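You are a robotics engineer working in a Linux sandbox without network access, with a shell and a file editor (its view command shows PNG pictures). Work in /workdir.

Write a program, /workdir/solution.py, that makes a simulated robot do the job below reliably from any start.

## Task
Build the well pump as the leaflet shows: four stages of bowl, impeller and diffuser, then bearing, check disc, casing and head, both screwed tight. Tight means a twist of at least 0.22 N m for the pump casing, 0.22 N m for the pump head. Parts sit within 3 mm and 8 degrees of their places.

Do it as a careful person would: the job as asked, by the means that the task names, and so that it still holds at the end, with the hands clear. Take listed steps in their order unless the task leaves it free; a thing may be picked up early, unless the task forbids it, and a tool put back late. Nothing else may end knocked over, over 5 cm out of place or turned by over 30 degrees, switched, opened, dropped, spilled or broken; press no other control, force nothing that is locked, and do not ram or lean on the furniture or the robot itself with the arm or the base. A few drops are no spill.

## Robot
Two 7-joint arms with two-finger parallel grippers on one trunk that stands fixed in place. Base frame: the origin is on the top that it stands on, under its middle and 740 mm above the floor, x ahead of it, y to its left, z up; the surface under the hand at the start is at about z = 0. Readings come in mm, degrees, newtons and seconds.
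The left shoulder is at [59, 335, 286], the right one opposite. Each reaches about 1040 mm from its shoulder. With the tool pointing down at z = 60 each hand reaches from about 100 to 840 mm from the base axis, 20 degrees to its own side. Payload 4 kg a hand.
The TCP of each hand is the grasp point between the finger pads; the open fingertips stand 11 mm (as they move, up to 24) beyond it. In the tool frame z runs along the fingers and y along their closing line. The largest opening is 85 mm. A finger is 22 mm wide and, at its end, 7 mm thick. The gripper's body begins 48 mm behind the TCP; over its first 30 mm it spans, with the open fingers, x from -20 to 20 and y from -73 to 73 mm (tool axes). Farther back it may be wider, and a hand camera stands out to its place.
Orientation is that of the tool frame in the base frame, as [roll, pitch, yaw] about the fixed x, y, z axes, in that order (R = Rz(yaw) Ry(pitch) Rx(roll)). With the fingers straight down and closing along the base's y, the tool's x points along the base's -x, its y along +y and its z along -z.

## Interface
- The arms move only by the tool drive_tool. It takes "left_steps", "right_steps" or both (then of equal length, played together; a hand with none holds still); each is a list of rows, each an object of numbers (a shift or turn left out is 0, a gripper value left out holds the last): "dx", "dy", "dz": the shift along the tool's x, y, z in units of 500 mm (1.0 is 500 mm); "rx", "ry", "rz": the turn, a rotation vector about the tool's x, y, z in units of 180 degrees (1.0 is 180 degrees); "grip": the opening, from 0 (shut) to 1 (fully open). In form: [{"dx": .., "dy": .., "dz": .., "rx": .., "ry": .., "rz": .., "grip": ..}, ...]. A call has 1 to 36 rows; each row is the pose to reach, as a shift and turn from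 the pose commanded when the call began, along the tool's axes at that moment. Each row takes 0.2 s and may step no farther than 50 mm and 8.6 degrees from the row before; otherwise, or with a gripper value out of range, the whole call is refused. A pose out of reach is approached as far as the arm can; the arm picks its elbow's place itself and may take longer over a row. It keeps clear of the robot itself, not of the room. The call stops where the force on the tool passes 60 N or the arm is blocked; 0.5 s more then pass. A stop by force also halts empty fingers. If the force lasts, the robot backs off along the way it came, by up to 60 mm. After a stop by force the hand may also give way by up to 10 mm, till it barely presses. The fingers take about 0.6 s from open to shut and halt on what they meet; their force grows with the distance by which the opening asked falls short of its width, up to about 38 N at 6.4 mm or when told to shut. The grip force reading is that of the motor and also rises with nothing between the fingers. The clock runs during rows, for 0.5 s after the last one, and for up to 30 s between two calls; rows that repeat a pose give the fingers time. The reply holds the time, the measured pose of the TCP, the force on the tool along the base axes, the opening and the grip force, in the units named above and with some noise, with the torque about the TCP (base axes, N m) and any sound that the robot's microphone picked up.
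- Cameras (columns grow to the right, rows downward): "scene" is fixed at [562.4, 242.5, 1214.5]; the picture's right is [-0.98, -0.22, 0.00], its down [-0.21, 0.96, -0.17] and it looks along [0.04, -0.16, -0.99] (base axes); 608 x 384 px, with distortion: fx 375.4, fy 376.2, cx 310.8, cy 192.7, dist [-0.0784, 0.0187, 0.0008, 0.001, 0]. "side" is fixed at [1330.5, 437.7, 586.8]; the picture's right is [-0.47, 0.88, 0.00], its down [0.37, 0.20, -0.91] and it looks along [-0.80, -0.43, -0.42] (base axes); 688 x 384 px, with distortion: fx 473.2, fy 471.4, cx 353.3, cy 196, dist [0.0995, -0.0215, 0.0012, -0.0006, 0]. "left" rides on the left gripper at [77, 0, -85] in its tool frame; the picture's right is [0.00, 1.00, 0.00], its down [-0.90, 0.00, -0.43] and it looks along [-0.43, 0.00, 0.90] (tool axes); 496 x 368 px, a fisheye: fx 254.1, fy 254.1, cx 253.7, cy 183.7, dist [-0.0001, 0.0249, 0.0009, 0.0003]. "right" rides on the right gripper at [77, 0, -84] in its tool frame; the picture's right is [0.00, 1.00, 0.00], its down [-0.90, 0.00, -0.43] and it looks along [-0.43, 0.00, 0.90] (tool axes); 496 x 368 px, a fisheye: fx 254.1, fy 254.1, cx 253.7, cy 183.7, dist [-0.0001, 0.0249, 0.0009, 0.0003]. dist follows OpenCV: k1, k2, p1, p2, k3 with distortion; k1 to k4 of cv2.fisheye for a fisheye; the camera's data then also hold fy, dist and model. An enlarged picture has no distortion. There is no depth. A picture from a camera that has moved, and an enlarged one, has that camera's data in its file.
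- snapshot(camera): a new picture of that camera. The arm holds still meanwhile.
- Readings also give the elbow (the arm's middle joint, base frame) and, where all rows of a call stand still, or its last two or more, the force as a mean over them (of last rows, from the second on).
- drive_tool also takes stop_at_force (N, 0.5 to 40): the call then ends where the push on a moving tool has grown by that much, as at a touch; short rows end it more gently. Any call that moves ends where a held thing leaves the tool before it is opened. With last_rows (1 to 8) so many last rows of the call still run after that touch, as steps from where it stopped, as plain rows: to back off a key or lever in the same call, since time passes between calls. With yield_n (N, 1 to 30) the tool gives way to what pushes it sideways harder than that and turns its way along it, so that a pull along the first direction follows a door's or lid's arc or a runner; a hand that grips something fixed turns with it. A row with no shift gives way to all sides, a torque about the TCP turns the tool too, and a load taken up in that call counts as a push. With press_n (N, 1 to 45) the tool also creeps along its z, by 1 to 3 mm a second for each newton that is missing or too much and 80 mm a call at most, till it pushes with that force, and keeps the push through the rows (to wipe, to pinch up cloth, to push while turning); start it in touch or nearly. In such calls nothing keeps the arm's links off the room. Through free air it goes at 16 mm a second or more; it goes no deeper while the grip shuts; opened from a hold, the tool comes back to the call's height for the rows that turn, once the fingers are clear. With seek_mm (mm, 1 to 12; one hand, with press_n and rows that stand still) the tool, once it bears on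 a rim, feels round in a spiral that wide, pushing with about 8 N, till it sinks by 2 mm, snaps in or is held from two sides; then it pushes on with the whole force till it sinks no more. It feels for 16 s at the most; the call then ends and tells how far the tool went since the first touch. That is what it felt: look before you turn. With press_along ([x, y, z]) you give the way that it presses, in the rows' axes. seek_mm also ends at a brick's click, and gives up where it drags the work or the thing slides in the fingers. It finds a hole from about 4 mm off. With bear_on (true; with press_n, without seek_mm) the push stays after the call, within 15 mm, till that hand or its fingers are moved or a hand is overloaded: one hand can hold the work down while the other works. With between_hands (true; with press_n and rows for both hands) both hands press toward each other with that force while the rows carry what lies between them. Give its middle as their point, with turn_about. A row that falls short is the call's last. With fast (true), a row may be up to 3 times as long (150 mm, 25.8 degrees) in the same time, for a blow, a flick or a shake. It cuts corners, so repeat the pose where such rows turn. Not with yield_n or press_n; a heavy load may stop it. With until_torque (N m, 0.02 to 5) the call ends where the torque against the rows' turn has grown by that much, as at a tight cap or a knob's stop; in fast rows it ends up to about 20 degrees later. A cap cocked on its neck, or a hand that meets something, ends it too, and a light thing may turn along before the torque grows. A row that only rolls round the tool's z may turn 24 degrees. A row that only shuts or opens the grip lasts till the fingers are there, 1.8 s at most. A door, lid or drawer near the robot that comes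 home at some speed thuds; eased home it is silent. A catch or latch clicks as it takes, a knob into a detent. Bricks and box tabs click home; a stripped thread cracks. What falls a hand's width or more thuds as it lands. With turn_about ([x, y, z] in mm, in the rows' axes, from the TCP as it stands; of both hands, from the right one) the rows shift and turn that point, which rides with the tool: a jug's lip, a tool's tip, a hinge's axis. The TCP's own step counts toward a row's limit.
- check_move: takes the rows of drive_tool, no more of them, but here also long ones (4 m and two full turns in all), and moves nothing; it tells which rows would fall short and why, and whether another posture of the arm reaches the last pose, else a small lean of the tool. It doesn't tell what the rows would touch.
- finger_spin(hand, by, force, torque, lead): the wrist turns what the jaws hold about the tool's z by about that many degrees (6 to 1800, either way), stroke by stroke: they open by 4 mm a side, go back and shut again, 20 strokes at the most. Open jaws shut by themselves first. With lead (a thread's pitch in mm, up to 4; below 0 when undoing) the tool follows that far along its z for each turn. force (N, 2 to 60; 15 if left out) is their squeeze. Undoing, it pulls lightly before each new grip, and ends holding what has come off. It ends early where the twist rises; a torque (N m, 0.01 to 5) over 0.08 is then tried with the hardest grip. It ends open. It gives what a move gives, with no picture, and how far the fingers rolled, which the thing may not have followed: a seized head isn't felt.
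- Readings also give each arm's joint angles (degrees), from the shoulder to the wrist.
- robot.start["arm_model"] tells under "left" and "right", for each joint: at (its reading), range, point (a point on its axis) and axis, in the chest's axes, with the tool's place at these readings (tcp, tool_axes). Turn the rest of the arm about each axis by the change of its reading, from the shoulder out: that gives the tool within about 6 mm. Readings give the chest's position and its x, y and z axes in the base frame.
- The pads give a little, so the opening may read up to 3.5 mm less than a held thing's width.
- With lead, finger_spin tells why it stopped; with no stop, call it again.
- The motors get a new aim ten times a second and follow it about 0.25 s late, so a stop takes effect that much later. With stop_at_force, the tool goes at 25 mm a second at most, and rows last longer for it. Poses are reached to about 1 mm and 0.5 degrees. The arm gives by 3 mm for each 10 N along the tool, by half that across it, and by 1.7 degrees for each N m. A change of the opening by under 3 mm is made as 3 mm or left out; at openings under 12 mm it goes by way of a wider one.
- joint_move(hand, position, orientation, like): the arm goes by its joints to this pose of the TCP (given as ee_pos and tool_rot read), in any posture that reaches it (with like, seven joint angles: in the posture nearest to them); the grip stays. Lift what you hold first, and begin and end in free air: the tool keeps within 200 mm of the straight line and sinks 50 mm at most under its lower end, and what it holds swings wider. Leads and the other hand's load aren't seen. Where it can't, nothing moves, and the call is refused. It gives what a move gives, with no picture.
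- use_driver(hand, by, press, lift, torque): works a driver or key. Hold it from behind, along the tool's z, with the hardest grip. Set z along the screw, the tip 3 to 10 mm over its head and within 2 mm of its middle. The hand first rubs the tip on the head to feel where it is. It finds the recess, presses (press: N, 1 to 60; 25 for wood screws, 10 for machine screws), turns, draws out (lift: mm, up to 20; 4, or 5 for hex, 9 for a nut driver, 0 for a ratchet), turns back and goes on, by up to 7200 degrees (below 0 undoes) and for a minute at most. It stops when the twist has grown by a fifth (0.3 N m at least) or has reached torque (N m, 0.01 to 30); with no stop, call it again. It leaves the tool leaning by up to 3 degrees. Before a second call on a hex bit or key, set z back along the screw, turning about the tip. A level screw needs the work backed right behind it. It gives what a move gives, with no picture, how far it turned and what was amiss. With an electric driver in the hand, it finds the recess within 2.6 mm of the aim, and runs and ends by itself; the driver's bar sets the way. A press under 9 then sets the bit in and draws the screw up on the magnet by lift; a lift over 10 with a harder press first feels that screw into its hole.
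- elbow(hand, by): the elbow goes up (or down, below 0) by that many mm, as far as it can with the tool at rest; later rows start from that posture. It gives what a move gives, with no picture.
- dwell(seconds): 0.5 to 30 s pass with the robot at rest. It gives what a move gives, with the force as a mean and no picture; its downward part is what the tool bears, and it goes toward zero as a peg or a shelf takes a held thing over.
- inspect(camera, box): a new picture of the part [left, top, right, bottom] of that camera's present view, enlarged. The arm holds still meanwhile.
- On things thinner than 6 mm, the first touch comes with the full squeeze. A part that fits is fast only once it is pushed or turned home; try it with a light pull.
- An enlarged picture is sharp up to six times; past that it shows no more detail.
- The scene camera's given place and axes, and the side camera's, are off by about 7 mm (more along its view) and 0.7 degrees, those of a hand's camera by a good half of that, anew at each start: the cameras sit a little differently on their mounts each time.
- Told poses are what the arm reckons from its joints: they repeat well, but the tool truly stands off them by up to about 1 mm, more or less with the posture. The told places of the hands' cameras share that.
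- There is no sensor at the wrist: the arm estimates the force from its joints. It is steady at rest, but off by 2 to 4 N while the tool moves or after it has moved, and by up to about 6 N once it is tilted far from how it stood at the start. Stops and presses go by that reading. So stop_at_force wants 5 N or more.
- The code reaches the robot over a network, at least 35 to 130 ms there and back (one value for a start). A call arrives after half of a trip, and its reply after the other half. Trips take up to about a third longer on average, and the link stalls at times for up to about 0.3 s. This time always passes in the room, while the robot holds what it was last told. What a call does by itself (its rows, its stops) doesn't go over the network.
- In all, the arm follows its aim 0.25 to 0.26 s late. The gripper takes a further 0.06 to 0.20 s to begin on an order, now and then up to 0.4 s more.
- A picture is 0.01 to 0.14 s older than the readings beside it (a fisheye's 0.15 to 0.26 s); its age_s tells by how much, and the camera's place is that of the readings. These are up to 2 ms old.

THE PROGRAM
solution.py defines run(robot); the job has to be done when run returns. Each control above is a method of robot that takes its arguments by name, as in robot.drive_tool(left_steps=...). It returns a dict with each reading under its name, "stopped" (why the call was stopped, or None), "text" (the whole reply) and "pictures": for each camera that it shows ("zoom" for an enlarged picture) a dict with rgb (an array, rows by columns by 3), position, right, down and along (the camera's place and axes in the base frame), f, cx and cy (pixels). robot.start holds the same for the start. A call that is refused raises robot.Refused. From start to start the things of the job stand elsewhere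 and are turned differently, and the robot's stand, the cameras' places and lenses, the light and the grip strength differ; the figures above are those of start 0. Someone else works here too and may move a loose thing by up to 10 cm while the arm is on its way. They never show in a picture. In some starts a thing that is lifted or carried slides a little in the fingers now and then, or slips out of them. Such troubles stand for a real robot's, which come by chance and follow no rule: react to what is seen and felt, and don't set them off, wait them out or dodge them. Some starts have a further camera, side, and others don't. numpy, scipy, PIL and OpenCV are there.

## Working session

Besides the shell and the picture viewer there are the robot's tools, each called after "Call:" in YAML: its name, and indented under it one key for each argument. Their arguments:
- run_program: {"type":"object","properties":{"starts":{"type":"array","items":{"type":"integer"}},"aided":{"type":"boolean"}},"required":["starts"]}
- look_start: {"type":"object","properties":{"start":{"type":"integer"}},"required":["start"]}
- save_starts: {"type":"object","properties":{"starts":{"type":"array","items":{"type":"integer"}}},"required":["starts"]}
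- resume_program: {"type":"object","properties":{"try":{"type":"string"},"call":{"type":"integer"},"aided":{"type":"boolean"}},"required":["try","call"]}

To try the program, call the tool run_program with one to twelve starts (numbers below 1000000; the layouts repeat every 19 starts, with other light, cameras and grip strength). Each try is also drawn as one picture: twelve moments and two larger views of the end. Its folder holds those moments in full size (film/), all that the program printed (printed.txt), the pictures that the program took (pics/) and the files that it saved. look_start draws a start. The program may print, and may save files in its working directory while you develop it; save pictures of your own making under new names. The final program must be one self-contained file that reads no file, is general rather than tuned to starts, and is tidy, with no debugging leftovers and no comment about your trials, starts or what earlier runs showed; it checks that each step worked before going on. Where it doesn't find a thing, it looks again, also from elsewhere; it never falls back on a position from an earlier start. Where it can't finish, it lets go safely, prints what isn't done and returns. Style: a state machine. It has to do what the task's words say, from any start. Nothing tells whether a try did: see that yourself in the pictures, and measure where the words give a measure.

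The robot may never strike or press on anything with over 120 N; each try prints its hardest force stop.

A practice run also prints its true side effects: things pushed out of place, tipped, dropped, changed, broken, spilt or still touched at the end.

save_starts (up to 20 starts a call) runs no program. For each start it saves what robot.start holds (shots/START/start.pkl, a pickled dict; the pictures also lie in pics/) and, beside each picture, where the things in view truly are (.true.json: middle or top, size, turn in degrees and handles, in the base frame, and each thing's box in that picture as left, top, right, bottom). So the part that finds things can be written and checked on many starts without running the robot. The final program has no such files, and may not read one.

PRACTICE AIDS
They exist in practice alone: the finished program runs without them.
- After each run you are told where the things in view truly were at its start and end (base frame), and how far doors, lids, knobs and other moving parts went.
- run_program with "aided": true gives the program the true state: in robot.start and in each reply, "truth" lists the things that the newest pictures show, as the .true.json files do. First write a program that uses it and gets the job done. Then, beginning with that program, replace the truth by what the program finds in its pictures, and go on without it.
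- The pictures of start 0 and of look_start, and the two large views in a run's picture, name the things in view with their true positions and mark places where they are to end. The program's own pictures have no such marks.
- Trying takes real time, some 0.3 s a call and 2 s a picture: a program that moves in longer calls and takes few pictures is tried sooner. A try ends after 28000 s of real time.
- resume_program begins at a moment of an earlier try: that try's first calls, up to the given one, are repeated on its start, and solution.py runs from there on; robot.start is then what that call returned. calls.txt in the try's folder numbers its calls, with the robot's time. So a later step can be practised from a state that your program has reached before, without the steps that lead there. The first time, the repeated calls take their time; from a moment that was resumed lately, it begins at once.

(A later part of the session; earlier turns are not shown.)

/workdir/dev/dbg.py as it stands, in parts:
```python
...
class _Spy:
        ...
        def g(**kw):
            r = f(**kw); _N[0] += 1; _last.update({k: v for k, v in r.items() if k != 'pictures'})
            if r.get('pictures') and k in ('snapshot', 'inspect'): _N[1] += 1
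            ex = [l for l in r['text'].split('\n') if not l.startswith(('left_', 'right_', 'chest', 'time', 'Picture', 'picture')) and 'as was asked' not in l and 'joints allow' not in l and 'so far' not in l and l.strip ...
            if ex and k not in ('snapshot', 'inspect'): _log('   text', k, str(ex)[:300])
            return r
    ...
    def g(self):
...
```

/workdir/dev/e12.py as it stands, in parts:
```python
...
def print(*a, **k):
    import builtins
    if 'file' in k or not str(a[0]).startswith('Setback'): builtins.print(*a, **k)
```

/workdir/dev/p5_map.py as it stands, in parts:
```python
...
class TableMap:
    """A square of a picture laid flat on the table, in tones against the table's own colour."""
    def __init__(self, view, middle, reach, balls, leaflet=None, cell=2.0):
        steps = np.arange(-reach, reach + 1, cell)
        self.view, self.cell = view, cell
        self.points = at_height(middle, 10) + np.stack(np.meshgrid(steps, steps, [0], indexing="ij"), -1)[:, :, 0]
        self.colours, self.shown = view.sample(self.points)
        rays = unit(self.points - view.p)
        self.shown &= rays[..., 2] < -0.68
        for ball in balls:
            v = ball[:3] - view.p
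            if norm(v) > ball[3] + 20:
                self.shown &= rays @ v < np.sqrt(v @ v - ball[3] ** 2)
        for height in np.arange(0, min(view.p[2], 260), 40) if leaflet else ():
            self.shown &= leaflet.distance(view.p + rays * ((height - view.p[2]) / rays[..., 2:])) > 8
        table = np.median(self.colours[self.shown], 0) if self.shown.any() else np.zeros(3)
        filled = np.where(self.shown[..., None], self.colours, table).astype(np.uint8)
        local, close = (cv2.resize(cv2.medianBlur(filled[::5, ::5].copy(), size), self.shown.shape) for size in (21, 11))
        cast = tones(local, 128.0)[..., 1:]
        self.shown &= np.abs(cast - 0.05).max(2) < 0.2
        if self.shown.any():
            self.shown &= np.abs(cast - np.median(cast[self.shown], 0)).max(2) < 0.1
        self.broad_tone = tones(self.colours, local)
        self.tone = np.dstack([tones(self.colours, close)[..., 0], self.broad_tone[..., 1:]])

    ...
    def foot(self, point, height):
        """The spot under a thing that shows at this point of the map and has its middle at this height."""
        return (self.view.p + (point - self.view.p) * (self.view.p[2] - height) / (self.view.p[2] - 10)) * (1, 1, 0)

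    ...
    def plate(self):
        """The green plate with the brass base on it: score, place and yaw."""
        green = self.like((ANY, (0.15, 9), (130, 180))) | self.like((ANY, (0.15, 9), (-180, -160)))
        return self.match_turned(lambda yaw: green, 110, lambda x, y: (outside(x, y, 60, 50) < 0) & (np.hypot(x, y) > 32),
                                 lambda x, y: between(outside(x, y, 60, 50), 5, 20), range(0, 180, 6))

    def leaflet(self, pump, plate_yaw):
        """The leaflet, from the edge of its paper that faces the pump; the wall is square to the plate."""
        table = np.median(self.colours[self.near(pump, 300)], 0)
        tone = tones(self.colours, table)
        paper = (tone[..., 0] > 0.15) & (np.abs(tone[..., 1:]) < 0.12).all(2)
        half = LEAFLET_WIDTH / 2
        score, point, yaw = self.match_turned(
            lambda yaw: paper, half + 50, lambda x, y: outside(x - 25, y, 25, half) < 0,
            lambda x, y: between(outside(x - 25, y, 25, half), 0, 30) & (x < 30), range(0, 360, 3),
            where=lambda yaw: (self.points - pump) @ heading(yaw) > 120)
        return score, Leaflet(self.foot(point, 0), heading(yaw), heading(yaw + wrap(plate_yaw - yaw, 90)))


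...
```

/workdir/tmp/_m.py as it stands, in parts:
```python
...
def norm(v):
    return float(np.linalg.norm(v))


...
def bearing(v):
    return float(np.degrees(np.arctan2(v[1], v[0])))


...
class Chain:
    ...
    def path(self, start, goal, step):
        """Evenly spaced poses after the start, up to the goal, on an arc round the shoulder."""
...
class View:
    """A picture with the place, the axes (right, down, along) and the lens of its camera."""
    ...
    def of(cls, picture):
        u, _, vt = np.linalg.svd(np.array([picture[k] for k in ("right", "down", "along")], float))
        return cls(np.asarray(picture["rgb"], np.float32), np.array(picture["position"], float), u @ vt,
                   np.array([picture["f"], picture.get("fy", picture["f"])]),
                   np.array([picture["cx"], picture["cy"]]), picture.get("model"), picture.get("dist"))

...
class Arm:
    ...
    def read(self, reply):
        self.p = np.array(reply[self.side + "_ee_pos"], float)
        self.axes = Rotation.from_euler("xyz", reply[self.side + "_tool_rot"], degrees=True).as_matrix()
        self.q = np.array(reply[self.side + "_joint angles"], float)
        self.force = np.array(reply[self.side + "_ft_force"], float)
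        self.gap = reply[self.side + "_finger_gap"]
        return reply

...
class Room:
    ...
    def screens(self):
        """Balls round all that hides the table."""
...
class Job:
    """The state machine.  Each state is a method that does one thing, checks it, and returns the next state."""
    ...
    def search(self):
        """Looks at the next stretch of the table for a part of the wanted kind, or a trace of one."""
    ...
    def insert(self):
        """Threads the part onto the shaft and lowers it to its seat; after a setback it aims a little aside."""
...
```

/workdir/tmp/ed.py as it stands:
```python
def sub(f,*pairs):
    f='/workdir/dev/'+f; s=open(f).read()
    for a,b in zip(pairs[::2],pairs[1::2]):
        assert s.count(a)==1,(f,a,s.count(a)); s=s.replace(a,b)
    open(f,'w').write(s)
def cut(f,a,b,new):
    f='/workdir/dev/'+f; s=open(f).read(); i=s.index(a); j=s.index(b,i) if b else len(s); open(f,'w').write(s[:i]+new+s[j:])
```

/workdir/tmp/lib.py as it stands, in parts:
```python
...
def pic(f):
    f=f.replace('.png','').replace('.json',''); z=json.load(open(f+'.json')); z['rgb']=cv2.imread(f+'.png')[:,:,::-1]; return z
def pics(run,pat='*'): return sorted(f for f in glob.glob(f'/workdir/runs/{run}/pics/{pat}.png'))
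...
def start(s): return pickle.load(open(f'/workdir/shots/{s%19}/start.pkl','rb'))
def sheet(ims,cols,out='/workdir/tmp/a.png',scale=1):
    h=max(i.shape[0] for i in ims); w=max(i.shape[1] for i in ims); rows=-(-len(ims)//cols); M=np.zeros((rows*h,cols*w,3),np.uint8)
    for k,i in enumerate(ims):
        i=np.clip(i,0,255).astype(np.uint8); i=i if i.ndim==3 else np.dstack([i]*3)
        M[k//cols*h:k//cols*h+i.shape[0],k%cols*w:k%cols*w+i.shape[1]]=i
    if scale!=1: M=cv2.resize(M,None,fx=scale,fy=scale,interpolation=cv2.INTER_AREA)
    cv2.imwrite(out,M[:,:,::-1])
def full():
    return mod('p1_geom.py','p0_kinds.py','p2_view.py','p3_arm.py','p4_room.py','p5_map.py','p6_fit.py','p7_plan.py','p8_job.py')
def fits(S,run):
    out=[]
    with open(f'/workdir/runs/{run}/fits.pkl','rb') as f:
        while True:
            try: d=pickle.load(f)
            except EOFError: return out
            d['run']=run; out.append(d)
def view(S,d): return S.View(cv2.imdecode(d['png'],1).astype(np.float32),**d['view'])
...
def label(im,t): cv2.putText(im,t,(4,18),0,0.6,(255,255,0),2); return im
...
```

Call:
run_program:
  starts: [38,50,52,53,54,55,56,41]
  aided: true

```text
start 38: the program ran to its end; ended at 1647 s after 1244 calls; force stops 0; side effects: none; picture: runs/035_start38/film.png
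truly, at the start (base frame, mm): pump bowl middle [521.0, 182.0, 7.0], turned -170.0 degrees; pump impeller middle [334.0, 186.0, 12.0], turned -36.0 degrees; pump diffuser middle [714.0, -23.0, 7.0], turned -82.0 degrees; pump bowl middle [632.0, 184.0, 7.0], turned -127.0 degrees; pump impeller middle [113.0, -33.0, 12.0], turned 24.0 degrees; pump diffuser middle [453.0, -207.0, 7.0], turned -106.0 degrees; pump bowl middle [351.0, -31.0, 7.0], turned -29.0 degrees; pump impeller middle [438.0, -97.0, 12.0], turned -120.0 degrees; pump diffuser middle [358.0, -155.0, 7.0], turned -94.0 degrees; pump bowl middle [828.0, -63.0, 7.0], turned -130.0 degrees; pump impeller middle [559.0, 95.0, 12.0], turned 5.0 degrees; pump diffuser middle [712.0, -133.0, 7.0], turned 78.0 degrees; top bearing middle [208.0, -49.0, 9.0], turned -133.0 degrees; check disc middle [401.0, 112.0, 13.0], turned 121.0 degrees; pump casing middle [544.0, -113.0, 28.0], turned -10.0 degrees; pump head middle [117.0, -197.0, 20.0], turned -75.0 degrees
truly, at the end (base frame, mm): 
Not done: put on the impeller; put on the diffuser; put on the bearing; put on the check disc; put on the casing; screw down the casing; put on the head; screw down the head.

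start 50: the program ran to its end; ended at 2087 s after 1228 calls; force stops 0; side effects: none; picture: runs/035_start50/film.png
truly, at the start (base frame, mm): pump bowl middle [265.0, 385.0, 7.0], turned 154.0 degrees; pump impeller middle [293.0, -142.0, 12.0], turned 177.0 degrees; pump diffuser middle [512.0, 274.0, 7.0], turned 30.0 degrees; pump bowl middle [462.0, 382.0, 7.0], turned 157.0 degrees; pump impeller middle [284.0, -52.0, 12.0], turned -28.0 degrees; pump diffuser middle [226.0, 241.0, 7.0], turned -19.0 degrees; pump bowl middle [469.0, 162.0, 7.0], turned -152.0 degrees; pump impeller middle [333.0, -314.0, 12.0], turned 141.0 degrees; pump diffuser middle [540.0, 18.0, 7.0], turned 49.0 degrees; pump bowl middle [318.0, 200.0, 7.0], turned 33.0 degrees; pump impeller middle [236.0, 58.0, 12.0], turned -116.0 degrees; pump diffuser middle [416.0, 279.0, 7.0], turned -113.0 degrees; top bearing middle [155.0, -275.0, 9.0], turned -158.0 degrees; check disc middle [507.0, -72.0, 13.0], turned 89.0 degrees; pump casing middle [452.0, 37.0, 28.0], turned 77.0 degrees; pump head middle [434.0, -166.0, 20.0], turned 56.0 degrees
truly, at the end (base frame, mm): pump bowl middle [345.0, 35.0, 120.0], turned 7.0 degrees; pump impeller middle [345.0, 35.0, 153.0], turned 148.0 degrees; pump diffuser middle [345.0, 35.0, 131.0], turned 23.0 degrees; pump bowl middle [346.0, 35.0, 144.0], turned -130.0 degrees; pump impeller middle [345.0, 35.0, 103.0], turned 29.0 degrees; pump diffuser middle [346.0, 35.0, 156.0], turned -18.0 degrees; pump bowl middle [345.0, 35.0, 70.0], turned 175.0 degrees; pump impeller middle [345.0, 35.0, 128.0], turned -90.0 degrees; pump diffuser middle [345.0, 35.0, 106.0], turned 64.0 degrees; pump bowl middle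 [345.0, 35.0, 95.0], turned -131.0 degrees; pump impeller middle [345.0, 35.0, 78.0], turned -149.0 degrees; pump diffuser middle [345.0, 35.0, 81.0], turned -140.0 degrees; top bearing middle [346.0, 35.0, 171.0], turned -175.0 degrees; check disc middle [345.0, 36.0, 187.0], turned 45.0 degrees; pump casing middle [616.0, -49.0, 28.0], turned -140.0 degrees; pump head middle [434.0, -166.0, 20.0], turned 56.0 degrees
Not done: put on the casing; screw down the casing; put on the head; screw down the head.

start 52: the program ran to its end; ended at 1889 s after 1122 calls; force stops 0; side effects: wp diffuser on the floor; picture: runs/035_start52/film.png
truly, at the start (base frame, mm): pump bowl middle [458.0, -75.0, 7.0], turned -30.0 degrees; pump impeller middle [272.0, -149.0, 12.0], turned -95.0 degrees; pump diffuser middle [174.0, 180.0, 7.0], turned 150.0 degrees; pump bowl middle [471.0, 212.0, 7.0], turned 65.0 degrees; pump impeller middle [183.0, -110.0, 12.0], turned -55.0 degrees; pump diffuser middle [496.0, 323.0, 7.0], turned -18.0 degrees; pump bowl middle [644.0, -82.0, 7.0], turned 65.0 degrees; pump impeller middle [346.0, -210.0, 12.0], turned -131.0 degrees; pump diffuser middle [494.0, 32.0, 7.0], turned 155.0 degrees; pump bowl middle [336.0, 292.0, 7.0], turned 180.0 degrees; pump impeller middle [522.0, -197.0, 12.0], turned 158.0 degrees; pump diffuser middle [385.0, 95.0, 7.0], turned 67.0 degrees; top bearing middle [371.0, -309.0, 9.0], turned -145.0 degrees; check disc middle [232.0, 39.0, 13.0], turned 101.0 degrees; pump casing middle [581.0, -306.0, 28.0], turned -31.0 degrees; pump head middle [194.0, -383.0, 20.0], turned 26.0 degrees
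truly, at the end (base frame, mm): pump bowl middle [345.0, -65.0, 70.0], turned -36.0 degrees; pump impeller middle [345.0, -65.0, 153.0], turned -151.0 degrees; pump diffuser middle [354.0, 463.0, -733.0], turned -34.0 degrees; pump bowl middle [345.0, -65.0, 145.0], turned 180.0 degrees; pump impeller middle [345.0, -65.0, 78.0], turned 150.0 degrees; pump diffuser middle [346.0, -65.0, 81.0], turned -41.0 degrees; pump bowl middle [345.0, -65.0, 95.0], turned 1.0 degrees; pump impeller middle [345.0, -65.0, 103.0], turned -89.0 degrees; pump diffuser middle [345.0, -65.0, 106.0], turned -120.0 degrees; pump bowl middle [345.0, -65.0, 120.0], turned -137.0 degrees; pump impeller middle [345.0, -65.0, 128.0], turned 91.0 degrees; pump diffuser middle [345.0, -65.0, 131.0], turned 93.0 degrees; top bearing middle [371.0, -309.0, 9.0], turned -145.0 degrees; check disc middle [276.0, 124.0, 13.0], turned 146.0 degrees; pump casing middle [579.0, -309.0, 28.0], turned -121.0 degrees; pump head middle [498.0, -192.0, 20.0], turned -26.0 degrees
Not done: put on the diffuser; put on the bearing; put on the check disc; put on the casing; screw down the casing; put on the head; screw down the head.

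start 53: the program ran to its end; ended at 1532 s after 914 calls; force stops 0; side effects: none; picture: runs/035_start53/film.png
truly, at the start (base frame, mm): pump bowl middle [333.0, 286.0, 7.0], turned -30.0 degrees; pump impeller middle [373.0, -117.0, 12.0], turned 0.0 degrees; pump diffuser middle [327.0, 431.0, 7.0], turned 74.0 degrees; pump bowl middle [224.0, 223.0, 7.0], turned -154.0 degrees; pump impeller middle [164.0, 136.0, 12.0], turned -102.0 degrees; pump diffuser middle [353.0, 549.0, 7.0], turned 103.0 degrees; pump bowl middle [475.0, 85.0, 7.0], turned -173.0 degrees; pump impeller middle [454.0, -34.0, 12.0], turned 70.0 degrees; pump diffuser middle [150.0, 437.0, 7.0], turned 44.0 degrees; pump bowl middle [431.0, 210.0, 7.0], turned -102.0 degrees; pump impeller middle [630.0, 81.0, 12.0], turned 104.0 degrees; pump diffuser middle [472.0, 398.0, 7.0], turned -114.0 degrees; top bearing middle [175.0, -137.0, 9.0], turned 151.0 degrees; check disc middle [210.0, 16.0, 13.0], turned 156.0 degrees; pump casing middle [317.0, -11.0, 28.0], turned 140.0 degrees; pump head middle [449.0, -126.0, 20.0], turned 28.0 degrees
truly, at the end (base frame, mm): pump bowl middle [345.0, 135.0, 120.0], turned -178.0 degrees; pump diffuser middle [345.0, 135.0, 106.0], turned 47.0 degrees; pump bowl middle [345.0, 135.0, 95.0], turned -134.0 degrees; pump impeller middle [345.0, 135.0, 128.0], turned -150.0 degrees; pump diffuser middle [345.0, 135.0, 156.0], turned -172.0 degrees; pump bowl middle [345.0, 135.0, 70.0], turned 138.0 degrees; pump impeller middle [345.0, 135.0, 78.0], turned 149.0 degrees; pump diffuser middle [345.0, 136.0, 131.0], turned 34.0 degrees; pump bowl middle [345.0, 135.0, 144.0], turned 25.0 degrees; pump impeller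 middle [345.0, 135.0, 153.0], turned 91.0 degrees; pump diffuser middle [345.0, 135.0, 81.0], turned -129.0 degrees; top bearing middle [345.0, 135.0, 171.0], turned -82.0 degrees; check disc middle [344.0, 134.0, 187.0], turned -75.0 degrees; pump casing middle [345.0, 135.0, 123.0], turned 179.0 degrees; pump head middle [345.0, 135.0, 203.0], turned 113.0 degrees
The pump is built and screwed tight.

start 54: the program ran to its end; ended at 2161 s after 1499 calls; force stops 0; side effects: none; picture: runs/035_start54/film.png
truly, at the start (base frame, mm): pump bowl middle [460.0, 141.0, 7.0], turned 165.0 degrees; pump impeller middle [470.0, -189.0, 12.0], turned 34.0 degrees; pump diffuser middle [716.0, 39.0, 7.0], turned 155.0 degrees; pump bowl middle [945.0, -33.0, 7.0], turned 103.0 degrees; pump impeller middle [259.0, 140.0, 12.0], turned 118.0 degrees; pump diffuser middle [811.0, 159.0, 7.0], turned 90.0 degrees; pump bowl middle [860.0, -160.0, 7.0], turned 30.0 degrees; pump impeller middle [595.0, 48.0, 12.0], turned 141.0 degrees; pump diffuser middle [720.0, -141.0, 7.0], turned 144.0 degrees; pump bowl middle [615.0, -51.0, 7.0], turned -61.0 degrees; pump impeller middle [510.0, -107.0, 12.0], turned 166.0 degrees; pump diffuser middle [611.0, 179.0, 7.0], turned -131.0 degrees; top bearing middle [360.0, 236.0, 9.0], turned 83.0 degrees; check disc middle [405.0, -296.0, 13.0], turned 99.0 degrees; pump casing middle [281.0, -96.0, 28.0], turned 7.0 degrees; pump head middle [84.0, 192.0, 20.0], turned 13.0 degrees
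truly, at the end (base frame, mm): pump bowl middle [486.0, 5.0, 70.0], turned 143.0 degrees; pump impeller middle [485.0, 5.0, 103.0], turned 60.0 degrees; pump diffuser middle [486.0, 5.0, 81.0], turned 141.0 degrees; pump bowl middle [485.0, 5.0, 120.0], turned -52.0 degrees; pump impeller middle [485.0, 5.0, 128.0], turned -121.0 degrees; pump diffuser middle [485.0, 5.0, 106.0], turned 64.0 degrees; pump bowl middle [485.0, 5.0, 95.0], turned 56.0 degrees; pump impeller middle [485.0, 5.0, 78.0], turned 119.0 degrees; pump diffuser middle [485.0, 5.0, 131.0], turned 142.0 degrees; pump bowl middle [485.0, 5.0, 145.0], turned 140.0 degrees; pump impeller middle [-90.0, -421.0, 13.0], turned 142.0 degrees; pump diffuser middle [568.0, 226.0, 7.0], turned 31.0 degrees; top bearing middle [360.0, 236.0, 9.0], turned 83.0 degrees; check disc middle [405.0, -296.0, 13.0], turned 99.0 degrees; pump casing middle [281.0, -96.0, 28.0], turned -34.0 degrees; pump head middle [84.0, 192.0, 20.0], turned 13.0 degrees
Not done: put on the impeller; put on the diffuser; put on the bearing; put on the check disc; put on the casing; screw down the casing; put on the head; screw down the head.

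start 55: the program ran to its end; ended at 1465 s after 902 calls; force stops 0; side effects: none; picture: runs/035_start55/film.png
truly, at the start (base frame, mm): pump bowl middle [602.0, 66.0, 7.0], turned -23.0 degrees; pump impeller middle [131.0, -68.0, 12.0], turned 30.0 degrees; pump diffuser middle [657.0, -9.0, 7.0], turned -91.0 degrees; pump bowl middle [415.0, -130.0, 7.0], turned -162.0 degrees; pump impeller middle [56.0, 87.0, 12.0], turned -179.0 degrees; pump diffuser middle [796.0, 13.0, 7.0], turned 52.0 degrees; pump bowl middle [684.0, 204.0, 7.0], turned 52.0 degrees; pump impeller middle [289.0, -79.0, 12.0], turned 178.0 degrees; pump diffuser middle [637.0, -113.0, 7.0], turned -1.0 degrees; pump bowl middle [890.0, -107.0, 7.0], turned -49.0 degrees; pump impeller middle [329.0, -250.0, 12.0], turned 60.0 degrees; pump diffuser middle [790.0, -187.0, 7.0], turned 168.0 degrees; top bearing middle [458.0, 121.0, 9.0], turned 168.0 degrees; check disc middle [381.0, 136.0, 13.0], turned -154.0 degrees; pump casing middle [182.0, -191.0, 28.0], turned 85.0 degrees; pump head middle [192.0, 145.0, 20.0], turned -117.0 degrees
truly, at the end (base frame, mm): pump bowl middle [485.0, 5.0, 95.0], turned -34.0 degrees; pump impeller middle [485.0, 5.0, 103.0], turned 120.0 degrees; pump diffuser middle [521.0, 197.0, 25.0], turned -46.0 degrees; pump bowl middle [485.0, 5.0, 70.0], turned -148.0 degrees; pump impeller middle [485.0, 5.0, 153.0], turned 120.0 degrees; pump diffuser middle [485.0, 5.0, 131.0], turned -163.0 degrees; pump bowl middle [485.0, 5.0, 120.0], turned 26.0 degrees; pump impeller middle [485.0, 5.0, 78.0], turned -121.0 degrees; pump diffuser middle [485.0, 5.0, 81.0], turned -1.0 degrees; pump bowl middle [485.0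, 5.0, 145.0], turned -26.0 degrees; pump impeller middle [485.0, 5.0, 128.0], turned 60.0 degrees; pump diffuser middle [486.0, 5.0, 106.0], turned 165.0 degrees; top bearing middle [458.0, 121.0, 9.0], turned 168.0 degrees; check disc middle [381.0, 136.0, 13.0], turned -154.0 degrees; pump casing middle [182.0, -191.0, 28.0], turned 85.0 degrees; pump head middle [192.0, 145.0, 20.0], turned -117.0 degrees
Not done: put on the diffuser; put on the bearing; put on the check disc; put on the casing; screw down the casing; put on the head; screw down the head.

start 56: the program ran to its end; ended at 856 s after 584 calls; force stops 7, the hardest at 113 N; side effects: wp diffuser on the floor; picture: runs/035_start56/film.png
truly, at the start (base frame, mm): pump bowl middle [146.0, 71.0, 7.0], turned 78.0 degrees; pump impeller middle [461.0, -189.0, 12.0], turned -71.0 degrees; pump diffuser middle [211.0, -42.0, 7.0], turned 136.0 degrees; pump bowl middle [532.0, 90.0, 7.0], turned 66.0 degrees; pump impeller middle [196.0, -476.0, 12.0], turned 62.0 degrees; pump diffuser middle [424.0, 119.0, 7.0], turned -163.0 degrees; pump bowl middle [126.0, 215.0, 7.0], turned 117.0 degrees; pump impeller middle [326.0, -235.0, 12.0], turned 7.0 degrees; pump diffuser middle [506.0, -2.0, 7.0], turned 7.0 degrees; pump bowl middle [375.0, 391.0, 7.0], turned 152.0 degrees; pump impeller middle [167.0, -154.0, 12.0], turned -9.0 degrees; pump diffuser middle [501.0, 243.0, 7.0], turned -108.0 degrees; top bearing middle [467.0, -324.0, 9.0], turned -82.0 degrees; check disc middle [518.0, -256.0, 13.0], turned -170.0 degrees; pump casing middle [223.0, -349.0, 28.0], turned 120.0 degrees; pump head middle [442.0, -460.0, 20.0], turned -72.0 degrees
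truly, at the end (base frame, mm): pump bowl middle [345.0, -65.0, 120.0], turned 37.0 degrees; pump impeller middle [345.0, -65.0, 103.0], turned -31.0 degrees; pump diffuser middle [345.0, -64.0, 131.0], turned 82.0 degrees; pump bowl middle [473.0, -142.0, 25.0], turned 24.0 degrees; pump impeller middle [196.0, -476.0, 12.0], turned 62.0 degrees; pump diffuser middle [345.0, -66.0, 106.0], turned 164.0 degrees; pump bowl middle [345.0, -65.0, 95.0], turned 101.0 degrees; pump impeller middle [345.0, -65.0, 128.0], turned -30.0 degrees; pump diffuser middle [345.0, -65.0, 81.0], turned -15.0 degrees; pump bowl middle [345.0, -65.0, 70.0], turned 160.0 degrees; pump impeller middle [345.0, -65.0, 78.0], turned 31.0 degrees; pump diffuser middle [517.0, 49.0, -733.0], turned -19.0 degrees; top bearing middle [467.0, -324.0, 9.0], turned -82.0 degrees; check disc middle [518.0, -256.0, 13.0], turned -170.0 degrees; pump casing middle [223.0, -349.0, 28.0], turned 120.0 degrees; pump head middle [442.0, -460.0, 20.0], turned -72.0 degrees
Not done: put on the bowl; put on the impeller; put on the diffuser; put on the bearing; put on the check disc; put on the casing; screw down the casing; put on the head; screw down the head.

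start 41: the program ran to its end; ended at 2277 s after 1367 calls; force stops 0; side effects: none; picture: runs/035_start41/film.png
truly, at the start (base frame, mm): pump bowl middle [227.0, -49.0, 7.0], turned 127.0 degrees; pump impeller middle [530.0, 36.0, 12.0], turned -19.0 degrees; pump diffuser middle [525.0, 161.0, 7.0], turned 118.0 degrees; pump bowl middle [222.0, 47.0, 7.0], turned 174.0 degrees; pump impeller middle [356.0, 141.0, 12.0], turned 101.0 degrees; pump diffuser middle [389.0, 260.0, 7.0], turned -163.0 degrees; pump bowl middle [252.0, 141.0, 7.0], turned -157.0 degrees; pump impeller middle [420.0, -26.0, 12.0], turned 74.0 degrees; pump diffuser middle [441.0, 407.0, 7.0], turned 16.0 degrees; pump bowl middle [220.0, 431.0, 7.0], turned -99.0 degrees; pump impeller middle [396.0, -211.0, 12.0], turned 116.0 degrees; pump diffuser middle [510.0, 285.0, 7.0], turned 70.0 degrees; top bearing middle [288.0, -320.0, 9.0], turned -135.0 degrees; check disc middle [467.0, 64.0, 13.0], turned 139.0 degrees; pump casing middle [633.0, -207.0, 28.0], turned 158.0 degrees; pump head middle [294.0, -209.0, 20.0], turned -151.0 degrees
truly, at the end (base frame, mm): pump bowl middle [10.0, -266.0, 7.0], turned -4.0 degrees; pump impeller middle [345.0, 35.0, 78.0], turned -29.0 degrees; pump diffuser middle [345.0, 35.0, 81.0], turned 128.0 degrees; pump bowl middle [345.0, 35.0, 120.0], turned -52.0 degrees; pump impeller middle [345.0, 35.0, 103.0], turned 90.0 degrees; pump diffuser middle [346.0, 35.0, 131.0], turned 152.0 degrees; pump bowl middle [345.0, 35.0, 70.0], turned -171.0 degrees; pump impeller middle [655.0, -73.0, 13.0], turned -154.0 degrees; pump diffuser middle [441.0, 407.0, 7.0], turned 16.0 degrees; pump bowl middle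 [345.0, 35.0, 95.0], turned -107.0 degrees; pump impeller middle [345.0, 35.0, 128.0], turned 89.0 degrees; pump diffuser middle [345.0, 35.0, 106.0], turned 70.0 degrees; top bearing middle [288.0, -320.0, 9.0], turned -135.0 degrees; check disc middle [467.0, 64.0, 13.0], turned 139.0 degrees; pump casing middle [633.0, -207.0, 28.0], turned 158.0 degrees; pump head middle [294.0, -209.0, 20.0], turned -151.0 degrees
Not done: put on the bowl; put on the impeller; put on the diffuser; put on the bearing; put on the check disc; put on the casing; screw down the casing; put on the head; screw down the head.
```

```bash
cd /workdir; cat > tmp/y8.sh <<'E'
#!/bin/sh
# tail of the last step, compact
./lg $1 ${3:-150} 2>/dev/null | tac | awk '{print} /DROP/{exit}' | tac | grep -vE "^\[[0-9]+ [0-9]+s\] (recover|survey|review|choose|approach|search|look_for_lost)|parts \[|traces \[\]" | head -${2:-30}
E
chmod +x tmp/y8.sh; for s in 38 50 52 53 54 55 56 41; do echo -n "$s: "; grep -c DROP runs/035_start$s/log.txt; done | tr '\n' ' '; echo; tmp/y8.sh 035_start56 26 200
```

```text
38: 3 50: 5 52: 5 53: 10 54: 5 55: 5 56: 3 41: 5 
[392 518s] DROP diffuser [ -3.1 -5.2 253.7]
[393 521s] text dwell ['heard: thud']
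[410 536s] probe 8 diffuser r [324. -87.9 309.7] az 43 lean 30 gap 85.2
[418 552s] pick right [210.1 -44. 0. ] diffuser az 137 lean 30 up 30 cpu 0.2
[424 558s] posture diffuser [209.9 -43.5 0. ] -> [209.7 -44. 0. ] yaw 0 tilt 0 score 0.92 [([211.0, -42.0, 7.0], 136.0, 0)]
[424 558s] grasp 8 diffuser r [212.8 -46.6 119.6] az 137 lean 30 gap 85.2
[431 569s] carry 8 diffuser r [212.8 -47.3 255.7] az 137 lean 30 gap 50.1
[433 571s] fit gauge diffuser [340.9 -67.6 227.1] d [-0.9 1.2 -1.1] t [-0. 0. -0.] share 0.87 [([344.0, -66.0, 235.0], 82.0, 1)]
[433 571s] insert 8 diffuser r [341.6 -71.1 255.6] az 83 lean 30 gap 50.1
[437 577s] feel -51.3 12 False F [ 1.9 -1.2 2.5] part [ 0. 0.2 130.1]
[438 580s] feel -16.1 10 True F [1.5 1.1 0.3] part [ -0.1 0.3 123.6]
[438 580s] check 8 diffuser r [343.2 -69.1 152.1] az 83 lean 30 gap 50.1
[440 581s] fit measure diffuser [342.2 -65.6 124. ] d [0.3 0.3 0.5] t [-0. 0. 0.] share 0.93 [([345.0, -64.0, 131.0], 82.0, 0)]
[441 583s] pick left [671.3 184.4 0. ] bowl az 2 lean 0 up 0 cpu 6.1
[447 599s] posture bowl [671.3 184.4 0. ] -> [689.9 171.5 0. ] yaw 372 tilt 87 score 0.70 [([578.0, 79.0, 7.0], -143.0, 180)]
[447 599s] pick right [578.3 77.3 0. ] bowl az 8 lean 46 up -134 cpu 20.6
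[450 634s] grasp 9 bowl r [571.4 75. 118.5] az 8 lean 46 gap 85.2
[457 643s] carry 9 bowl r [569.8 77.5 273.5] az 8 lean 46 gap 49.7
[457 643s] put_down 9 bowl r [569.8 77.5 273.5] az 8 lean 46 gap 49.7
[459 653s] feel -50.0 10 False F [-0.2 -1.5 4.6] part [128.7 -68.5 35.5]
[460 657s] feel -18.0 7 True F [-0.2 -0.2 5. ] part [128.6 -68. 24.5]
[462 660s] look_closer 9 bowl r [ 466.7 -123.5 273.7] az 114 lean -46 gap 62.4
[466 667s] pick left [685. 339.1 0. ] bowl az 4 lean 20 up 112 cpu 3.8
[469 679s] grasp 9 bowl l [681.5 337.6 119.5] az 4 lean 20 gap 85.2
[471 683s] feel -50.0 10 True F [-4.7 1. 0. ] part None
[471 683s] !! Trouble('the fingers met something on their way down') [680.1 336.9 42.8] 66.8 [ 0.6 47.2 1.4 92.2 -0.3 20.5 -3.4]
```

```bash
cd /workdir; ./lg 035_start56 210 2>/dev/null | awk '/^\[471/{f=1} f' | grep -E "!!|text|pick|posture" | head -22; ./lg 035_start56 260 | grep -m1 " cal " | cut -c1-60;  grep -m1 " cal " runs/035_start56/log.txt | grep -o "Leaflet.*"; cat > tmp/y9.py <<'E'
import sys; sys.path.insert(0,'/workdir/tmp')
from lib import *
S=full(); F=fits(S,sys.argv[1]); ims=[]; C=list(map(int,sys.argv[2:]))
for d in F:
    if d['call'] in C: ims.append(label(cv2.resize(view(S,d).rgb.astype(np.uint8),(400,300)),f"{d['call']} {d['tag']}"))
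sheet(ims[:8],4)
E
python3 tmp/y9.py 035_start56 446 447 465 466
```

```text
[471 683s] !! Trouble('the fingers met something on their way down') [680.1 336.9 42.8] 66.8 [ 0.6 47.2 1.4 92.2 -0.3 20.5 -3.4]
[484 693s] pick left [688.5 336.7 0. ] bowl az 31 lean 30 up 30 cpu 0.1
[490 702s] posture bowl [688.5 336.7 0. ] -> [704.7 340.4 0. ] yaw 270 tilt 90 score 0.69 [([473.0, -142.0, 25.0], 24.0, 90)]
[490 702s] pick left [664.6 285.1 0. ] casing az -90 lean 0 up 90 cpu 3.5
[494 714s] posture casing [664.6 285.1 0. ] -> [685.9 309.7 0. ] yaw 90 tilt 90 score 0.61 [([223.0, -349.0, 28.0], 120.0, 90)]
[494 714s] pick left [939.2 141.3 0. ] bowl az -42 lean 46 up 46 cpu 6.5
[497 732s] text drive_tool ['stopped in row 15 (left hand): the force on the tool passed its limit at 89 N (the readings are from after the stop); the commanded pose is now the measured one']
[497 732s] !! Trouble('stopped in row 15 (left hand): the force on the tool passed its limit at 89 N (the readings are from after the stop); the commanded pose is now the measured one') [820.3 209.4 273.3] 84.8
[510 740s] pick left [939.2 141.3 0. ] bowl az -42 lean 46 up 46 cpu 4.3
[511 751s] text drive_tool ['stopped in row 15 (left hand): the force on the tool passed its limit at 95 N (the readings are from after the stop); the commanded pose is now the measured one']
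[511 751s] !! Trouble('stopped in row 15 (left hand): the force on the tool passed its limit at 95 N (the readings are from after the stop); the commanded pose is now the measured one') [820.3 207.7 267.6] 84.4
[524 760s] pick left [939.2 141.3 0. ] bowl az -42 lean 46 up 46 cpu 4.5
[525 771s] text drive_tool ['stopped in row 15 (left hand): the force on the tool passed its limit at 93 N (the readings are from after the stop); the commanded pose is now the measured one']
[525 771s] !! Trouble('stopped in row 15 (left hand): the force on the tool passed its limit at 93 N (the readings are from after the stop); the commanded pose is now the measured one') [820. 204.2 273.7] 84.8 
[538 780s] pick left [939.2 141.3 0. ] bowl az -42 lean 46 up 46 cpu 3.9
[539 790s] text drive_tool ['stopped in row 15 (left hand): the force on the tool passed its limit at 106 N (the readings are from after the stop); the commanded pose is now the measured one']
[539 790s] !! Trouble('stopped in row 15 (left hand): the force on the tool passed its limit at 106 N (the readings are from after the stop); the commanded pose is now the measured one') [820.8 210.8 273.3] 84.
[552 799s] pick left [939.2 141.3 0. ] bowl az -42 lean 46 up 46 cpu 4.2
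[553 810s] text drive_tool ['stopped in row 15 (left hand): the force on the tool passed its limit at 97 N (the readings are from after the stop); the commanded pose is now the measured one']
[553 810s] !! Trouble('stopped in row 15 (left hand): the force on the tool passed its limit at 97 N (the readings are from after the stop); the commanded pose is now the measured one') [820.2 210.6 274.5] 84.8
[566 819s] pick left [939.2 141.3 0. ] bowl az -42 lean 46 up 46 cpu 4.2
[567 830s] text drive_tool ['stopped in row 15 (left hand): the force on the tool passed its limit at 113 N (the readings are from after the stop); the commanded pose is now the measured one']
[19 46s] cal ([-0.79, -2.32, -1.14, 0.37, -0.21, 0.06], [344
Leaflet(foot=array([ 236.2, -566.5,    0. ]), back=array([-0.1, -1. ,  0. ]), wall=array([-0., -1.,  0.]))Traceback (most recent call last):
  File "/workdir/./lg", line 10, in <module>
    print(re.sub(r' +',' ',l)[:w])
    ~~~~~^^^^^^^^^^^^^^^^^^^^^^^^^
BrokenPipeError: [Errno 32] Broken pipe
```

View /workdir/tmp/a.png

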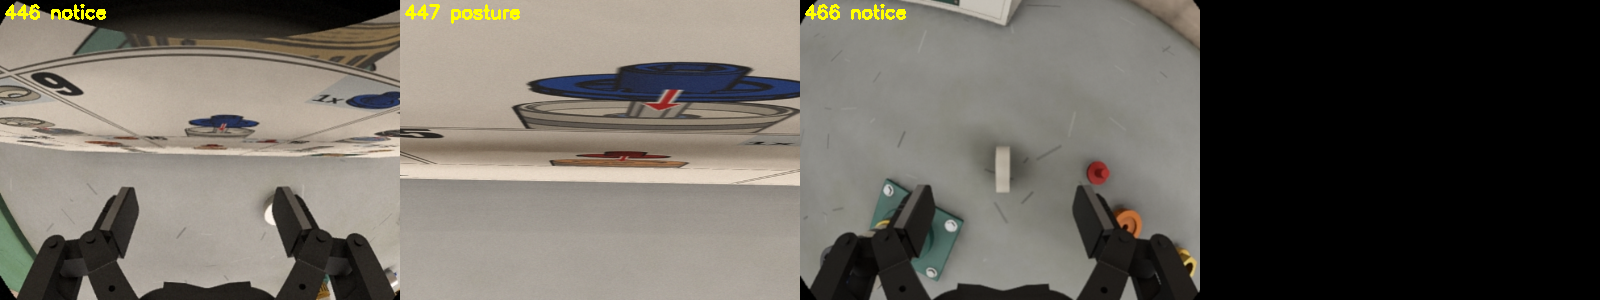

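```bash
cd /workdir; for r in runs/03[145]_*; do echo -n "${r#runs/} "; grep -m1 " cal " $r/log.txt | grep -o "Leaflet.*" | sed 's/array//g; s/ \+/ /g'; done | cut -c1-100; cat > tmp/y10.py <<'E'
import sys; sys.path.insert(0,'/workdir/tmp')
from lib import *
ims=[pic(pics(r,'*scene')[k])['rgb'] for r,k in (('035_start56',1),('035_start55',1))]
print(pics('035_start56')[:6]); sheet(ims,2)
E
python3 tmp/y10.py
```

```text
031_start0 Leaflet(foot=([ 710.4, -273.8, 0. ]), back=([ 0.1, -1. , 0. ]), wall=([-0., -1., 0.]))
031_start12 Leaflet(foot=([601.4, 186.4, 0. ]), back=([1. , 0.1, 0. ]), wall=([1., 0., 0.]))
031_start14 Leaflet(foot=([601.6, 203.4, 0. ]), back=([1. , 0.1, 0. ]), wall=([1., 0., 0.]))
031_start15 Leaflet(foot=([568. , 363.6, 0. ]), back=([1., 0., 0.]), wall=([1., 0., 0.]))
031_start16 Leaflet(foot=([ 730.9, -250.2, 0. ]), back=([ 0.1, -1. , 0. ]), wall=([-0., -1., 0.]))
031_start17 Leaflet(foot=([ 738.2, -264.5, 0. ]), back=([-0.1, -1. , 0. ]), wall=([-0., -1., 0.]))
034_start20 Leaflet(foot=([597.8, 96.7, 0. ]), back=([1. , 0.1, 0. ]), wall=([1., 0., 0.]))
034_start21 Leaflet(foot=([577.2, 138.7, 0. ]), back=([1., 0., 0.]), wall=([1., 0., 0.]))
034_start22 Leaflet(foot=([596.2, 212.5, 0. ]), back=([1., 0., 0.]), wall=([1., 0., 0.]))
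034_start23 Leaflet(foot=([564.9, 184.2, 0. ]), back=([ 1. , -0.1, 0. ]), wall=([ 1., -0., 0.]))
034_start24 Leaflet(foot=([575.2, 95.1, 0. ]), back=([1. , 0.1, 0. ]), wall=([1., 0., 0.]))
034_start25 Leaflet(foot=([618.9, 244. , 0. ]), back=([ 1. , -0.1, 0. ]), wall=([ 1., -0., 0.]))
034_start26 Leaflet(foot=([584.8, 114. , 0. ]), back=([1. , 0.1, 0. ]), wall=([1., 0., 0.]))
034_start27 Leaflet(foot=([614.6, 261.3, 0. ]), back=([ 1. , -0.1, 0. ]), wall=([ 1., -0., 0.]))
034_start28 Leaflet(foot=([593.6, 278.9, 0. ]), back=([ 1. , -0.1, 0. ]), wall=([ 1., -0., 0.]))
034_start29 Leaflet(foot=([616.1, 248.5, 0. ]), back=([ 1. , -0.1, 0. ]), wall=([ 1., -0., 0.]))
034_start30 Leaflet(foot=([565.7, 189.3, 0. ]), back=([1. , 0.1, 0. ]), wall=([1., 0., 0.]))
034_start32 Leaflet(foot=([601.9, 141.5, 0. ]), back=([ 1. , -0.1, 0. ]), wall=([ 1., -0., 0.]))
035_start38 Leaflet(foot=([ 698.2, -275.9, 0. ]), back=([ 0.1, -1. , 0. ]), wall=([-0., -1., 0.]))
035_start41 Leaflet(foot=([597.9, 204.6, 0. ]), back=([1., 0., 0.]), wall=([1., 0., 0.]))
035_start50 Leaflet(foot=([603.4, 179.8, 0. ]), back=([1. , 0.1, 0. ]), wall=([1., 0., 0.]))
035_start52 Leaflet(foot=([604.4, 211.2, 0. ]), back=([1. , 0.1, 0. ]), wall=([1., 0., 0.]))
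035_start53 Leaflet(foot=([574.8, 359.7, 0. ]), back=([1., 0., 0.]), wall=([1., 0., 0.]))
035_start54 Leaflet(foot=([ 720.4, -265.2, 0. ]), back=([ 0.1, -1. , 0. ]), wall=([-0., -1., 0.]))
035_start55 Leaflet(foot=([ 732.7, -263.8, 0. ]), back=([-0.1, -1. , 0. ]), wall=([-0., -1., 0.]))
035_start56 Leaflet(foot=([ 236.2, -566.5, 0. ]), back=([-0.1, -1. , 0. ]), wall=([-0., -1., 0.]))
['/workdir/runs/035_start56/pics/000_left.png', '/workdir/runs/035_start56/pics/000_right.png', '/workdir/runs/035_start56/pics/000_scene.png', '/workdir/runs/035_start56/pics/000_side.png', '/workdir/runs/035_start56/pics/005_scene.png', '/workdir/runs/035_start56/pics/007_right.png']
```

View /workdir/tmp/a.png

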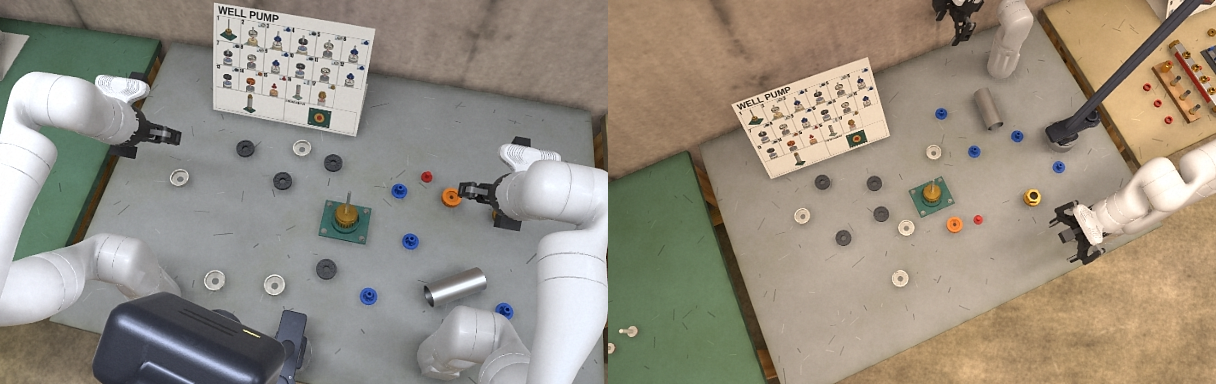

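```bash
cd /workdir; cat > tmp/z6.py <<'E'
import sys; sys.path.insert(0,'tmp')
from ed import *
sub('p5_map.py','''        self.shown &= rays[..., 2] < -0.68
        for ball in balls:
            v = ball[:3] - view.p
            if norm(v) > ball[3] + 20:
                self.shown &= rays @ v < np.sqrt(v @ v - ball[3] ** 2)
''','''        for ball in balls:
            v = ball[:3] - view.p
            if norm(v) > ball[3] + 20:
                self.shown &= rays @ v < np.sqrt(v @ v - ball[3] ** 2)
        self.unscreened = self.shown.copy()
        self.shown &= rays[..., 2] < -0.68
''','''(np.abs(tone[..., 1:]) < 0.12).all(2)
''','''(np.abs(tone[..., 1:]) < 0.12).all(2) & self.unscreened
''')
E
python3 tmp/z6.py; cat > tmp/y11.py <<'E'
import sys,os; sys.path.insert(0,'/workdir/tmp')
from lib import *
S=full()
class R: pass
for run in sys.argv[1:]:
    run=os.path.basename(run); s=int(run.split('start')[1]); r=R(); r.start=start(s); j=S.Job(r)
    for a in j.arms: a.q=S.PARKED
    P=[f for f in pics(run) if '/000_' not in f]; o=[]
    for f in [[f for f in P if 'scene' in f][0]]+[f for f in P if 'left' in f or 'right' in f][2:4]:
        v=S.View.of(pic(f)); M=S.TableMap(v,[450,0],660,j.room.screens(),cell=4.)
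        if 'scene' in f: sp,p,y=M.plate()
        sc,L=M.leaflet(p,y); o.append(f"{sc:.2f} {L.foot[0]:4.0f} {L.foot[1]:4.0f} {S.bearing(L.back):4.0f} d{(L.foot-p)@L.back:.0f}")
    print(s,f'{sp:.2f}',' | '.join(o))
E
time python3 tmp/y11.py runs/03[45]_*
```

```text
20 0.76 0.78  588   78    3 d262 | 0.77  600  130    3 d277 | 0.77  596   79    3 d270
21 0.72 0.76  567  143    0 d281 | 0.75  583  163   -3 d285 | 0.78  706 -191   51 d162
22 0.65 0.77  602  202    0 d252 | 0.75  596  207    0 d246 | 0.80  604  201    0 d254
23 0.75 0.79  544  194   -3 d260 | 0.71  575  207   -3 d290 | 0.79  563  173   -3 d279
24 0.51 0.74  581  125    6 d246 | 0.75  588  126    3 d246 | 0.76  571   83    3 d227
25 0.66 0.75  635  233   -3 d262 | 0.62  620  228   -3 d247 | 0.76  616  242    0 d254
26 0.76 0.77  583  121    3 d296 | 0.76  575  134    3 d288 | 0.76  583  111    0 d289
27 0.77 0.79  608  258   -6 d245 | 0.58  596  203   -6 d238 | 0.77  620  263   -6 d256
28 0.73 0.75  599  283   -6 d222 | 0.58  588  216   -6 d218 | 0.79  592  271   -6 d216
29 0.63 0.72  605  251   -3 d257 | 0.62  624  256   -6 d261 | 0.76  612  246   -6 d250
30 0.82 0.81  558  174    3 d282 | 0.71  563  187    3 d288 | 0.79  567  181    3 d292
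32 0.78 0.82  611  150   -3 d246 | 0.76  604  158   -3 d238 | 0.80  596  128   -3 d232
38 0.72 0.76  677 -276  -87 d291 | 0.36  706 -365 -123 d176 | 0.61  661 -273  -87 d287
41 0.66 0.75  598  189    0 d252 | 0.73  600  203    0 d254 | 0.82  600  209    0 d254
50 0.73 0.79  595  162    3 d265 | 0.77  604  183    3 d274 | 0.78  600  177    3 d270
52 0.51 0.74  582  224    3 d274 | 0.71  608  216    3 d300 | 0.76  612  193    0 d290
53 0.79 0.80  580  354    0 d230 | 0.58  673  342  -36 d136 | 0.78  571  348    0 d221
54 0.79 0.80  727 -277  -84 d292 | 0.35  620 -287 -111 d214 | 0.56  677 -277  -84 d287
55 0.78 0.79  734 -284  -93 d255 | 0.32  579 -238 -126 d125 | 0.60  702 -248  -93 d221
56 0.77 0.76  617  162    0 d271 | 0.73  612  187    0 d266 | 0.76  612  156   -3 d254
real	0m43.329s
user	0m43.075s
sys	0m0.224s
```

```bash
cd /workdir; cat > tmp/y12.py <<'E'
import sys,re,ast
for run in sys.argv[1:]:
    L=open(f'/workdir/runs/{run}/log.txt').read().split('\n'); print('==',run)
    for i,l in enumerate(L):
        if 'DROP' in l or 'left the tool' in l and '!!' in l:
            print(re.sub(r' +',' ',l)[:50],end=' | ')
            for m in L[i+2:]:
                if '] insert' in m or 'DROP' in m: break
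                if 'posture' in m:
                    t=ast.literal_eval(m[m.rindex('[('):]) if '[(' in m else None; g=re.search(r'-> \[(.*?)\] yaw \S+ tilt (\S+) score (\S+)',m); p=[float(x) for x in g[1].split()]
                    ok=t and abs(t[0][0][0]-p[0])+abs(t[0][0][1]-p[1])<14
                    print(f"{g[2]}{'/z%d'%p[2] if p[2] else ''}:{g[3][1:]}"+(f"({t[0][2]})" if ok else '(X)'),end=' ')
                elif '!!' in m: print('!'+m.split("'")[1][4:18],end=' ')
                elif '] put_down' in m: print('PD',end=' ')
                elif '] probe' in m: print('PR',end=' ')
                elif '] search' in m: print('s',end='')
            print()
E
python3 tmp/y12.py 035_start{38,50,52,53,54,55,41} | cut -c1-420
```

```text
== 035_start38
[65 115s] DROP impeller [ -3.7 4.3 263.3] | PR 0:.98(0) 
[285 390s] DROP bowl [ -2.3 2.7 253. ] | PR 
[380 509s] DROP diffuser [108.8 -19.1 254.4] | 180:.85(X) 0:.92(X) 
== 035_start50
[68 118s] DROP impeller [ -1.6 6.8 263.7] | PR 0:.91(0) 0:.96(0) 
[195 298s] DROP bowl [ -2.8 -3.7 253.6] | PR 0:.99(0) 
[328 478s] DROP bowl [ 31.5 71.2 254.1] | 180:.00(180) 0:.99(0) 
[912 1552s] !! Trouble('stopped in row 5 (right ha | 90:.65(X) 90:.97(90) PD 180:.00(X) PD 90:.96(90) PD 0:.95(0) 
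[1028 1829s] DROP check disc [ 59.3 -40.8 263.8] | 0:.96(0) 
[1082 1904s] DROP casing [ 29.7 -0.1 348.4] | PR 90:.94(90) !e is no room t 90:.91(90) !e is no room t 90:.93(90) !e is no room t 90:.88(90) !e is no room t 90:.89(90) !e is no room t 90:.84(90) !e is no room t 90:.82(90) !e is no room t 
== 035_start52
[92 140s] DROP impeller [ 0.6 7.4 264.2] | PR 0:.98(0) 
[190 260s] DROP diffuser [ -3.4 4.1 255.8] | PR 0:.94(0) 
[249 348s] DROP bowl [ -3.1 2.7 252.5] | PR 0:.97(0) 
[357 487s] DROP diffuser [ -2.7 4.1 255.8] | PR 
[835 1406s] DROP diffuser [ -1.1 -2.9 256.3] | PR sss180:.62(X) !fingers met so ss180:.64(X) !e is no room t sss87:.77(X) 0:.58(X) !fingers shut t 0:.67(X) !fingers met so 0:.66(X) !e is no room t ss0:.64(X) !e is no room t ss91:.73(X) 0:.67(X) !fingers shut t 
== 035_start53
[70 116s] DROP impeller [ 22.7 -59.7 263.8] | 0:.93(0) 
[153 212s] DROP diffuser [ -4.6 -2.7 254.6] | PR 0:.87(0) 
[214 299s] DROP bowl [ 0.2 3.7 252.9] | PR 180:.00(X) 0:.99(X) 
[331 462s] DROP diffuser [ 53.2 107.4 255. ] | 180:.97(X) 0:.81(X) 
[390 547s] DROP bowl [ -0.4 4. 253.1] | PR 0:.98(X) 
[445 636s] DROP impeller [-74.7 3.1 263.7] | 0:.97(X) 
[661 962s] DROP bearing [ -1.7 3.7 253.6] | PR 0:.98(0) 
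[725 1062s] DROP check disc [-86.9 -87.4 260.1] | 0:.64(66) !fingers met so 0:.99(0) 90:.97(90) 
[796 1191s] DROP casing [ -51.6 -146.4 348.2] | 90:.90(90) 
[860 1373s] DROP head [ 83.2 -163.2 262.2] | 0:.93(0) 
== 035_start54
[59 110s] DROP impeller [ -2.5 5.7 263.9] | PR 0:.96(0) !fingers shut t 0:.98(0) 
[181 253s] DROP diffuser [ -3. 2.7 255.7] | PR 180:.00(180) 0:.84(0) 
[241 338s] !! Trouble('stopped in row 7 (left hand | 0:.99(0) 
[270 372s] DROP bowl [ -3.9 2.9 253.1] | PR 0:.98(0) 
[415 583s] DROP bowl [100.2 9.9 251.1] | 180:.00(180) PD 0:.00(0) 
[485 692s] DROP impeller [ -3.7 5.4 264.7] | PR 128:.80(127) PD 128:.79(127) PD 127:.80(125) PD 127:.80(125) PD 0:.99(0) 90:.61(X) 
== 035_start55
[143 203s] DROP diffuser [ -3.7 2.2 256.2] | PR 0:.89(0) 
[204 289s] DROP bowl [ 25.2 15.5 253.3] | PR 0:.00(0) 
[265 373s] DROP impeller [-72.8 -35.1 264.7] | 0:.95(0) 
[350 467s] !! Trouble('stopped in row 6 (left hand | 0:.82(X) 
[427 575s] DROP impeller [-41.1 -91.3 263.2] | 0:.97(X) 
[595 893s] DROP impeller [-24.3 9.3 263.2] | PR 0:.96(0) 
== 035_start41
[48 90s] DROP bowl [ 0.4 5.2 253.2] | PR 0:.99(0) 
[108 184s] DROP impeller [ 16.2 -16.7 264.7] | PR 0:.99(0) 
[201 297s] DROP diffuser [ -2.5 -4.2 255.4] | PR 0:.90(0) 
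[277 413s] DROP bowl [-56.1 360.8 252.5] | 0:.00(0) 
[337 499s] DROP impeller [ 14.8 -31.3 263.5] | PR 128:.85(127) 0:.98(0) 
```

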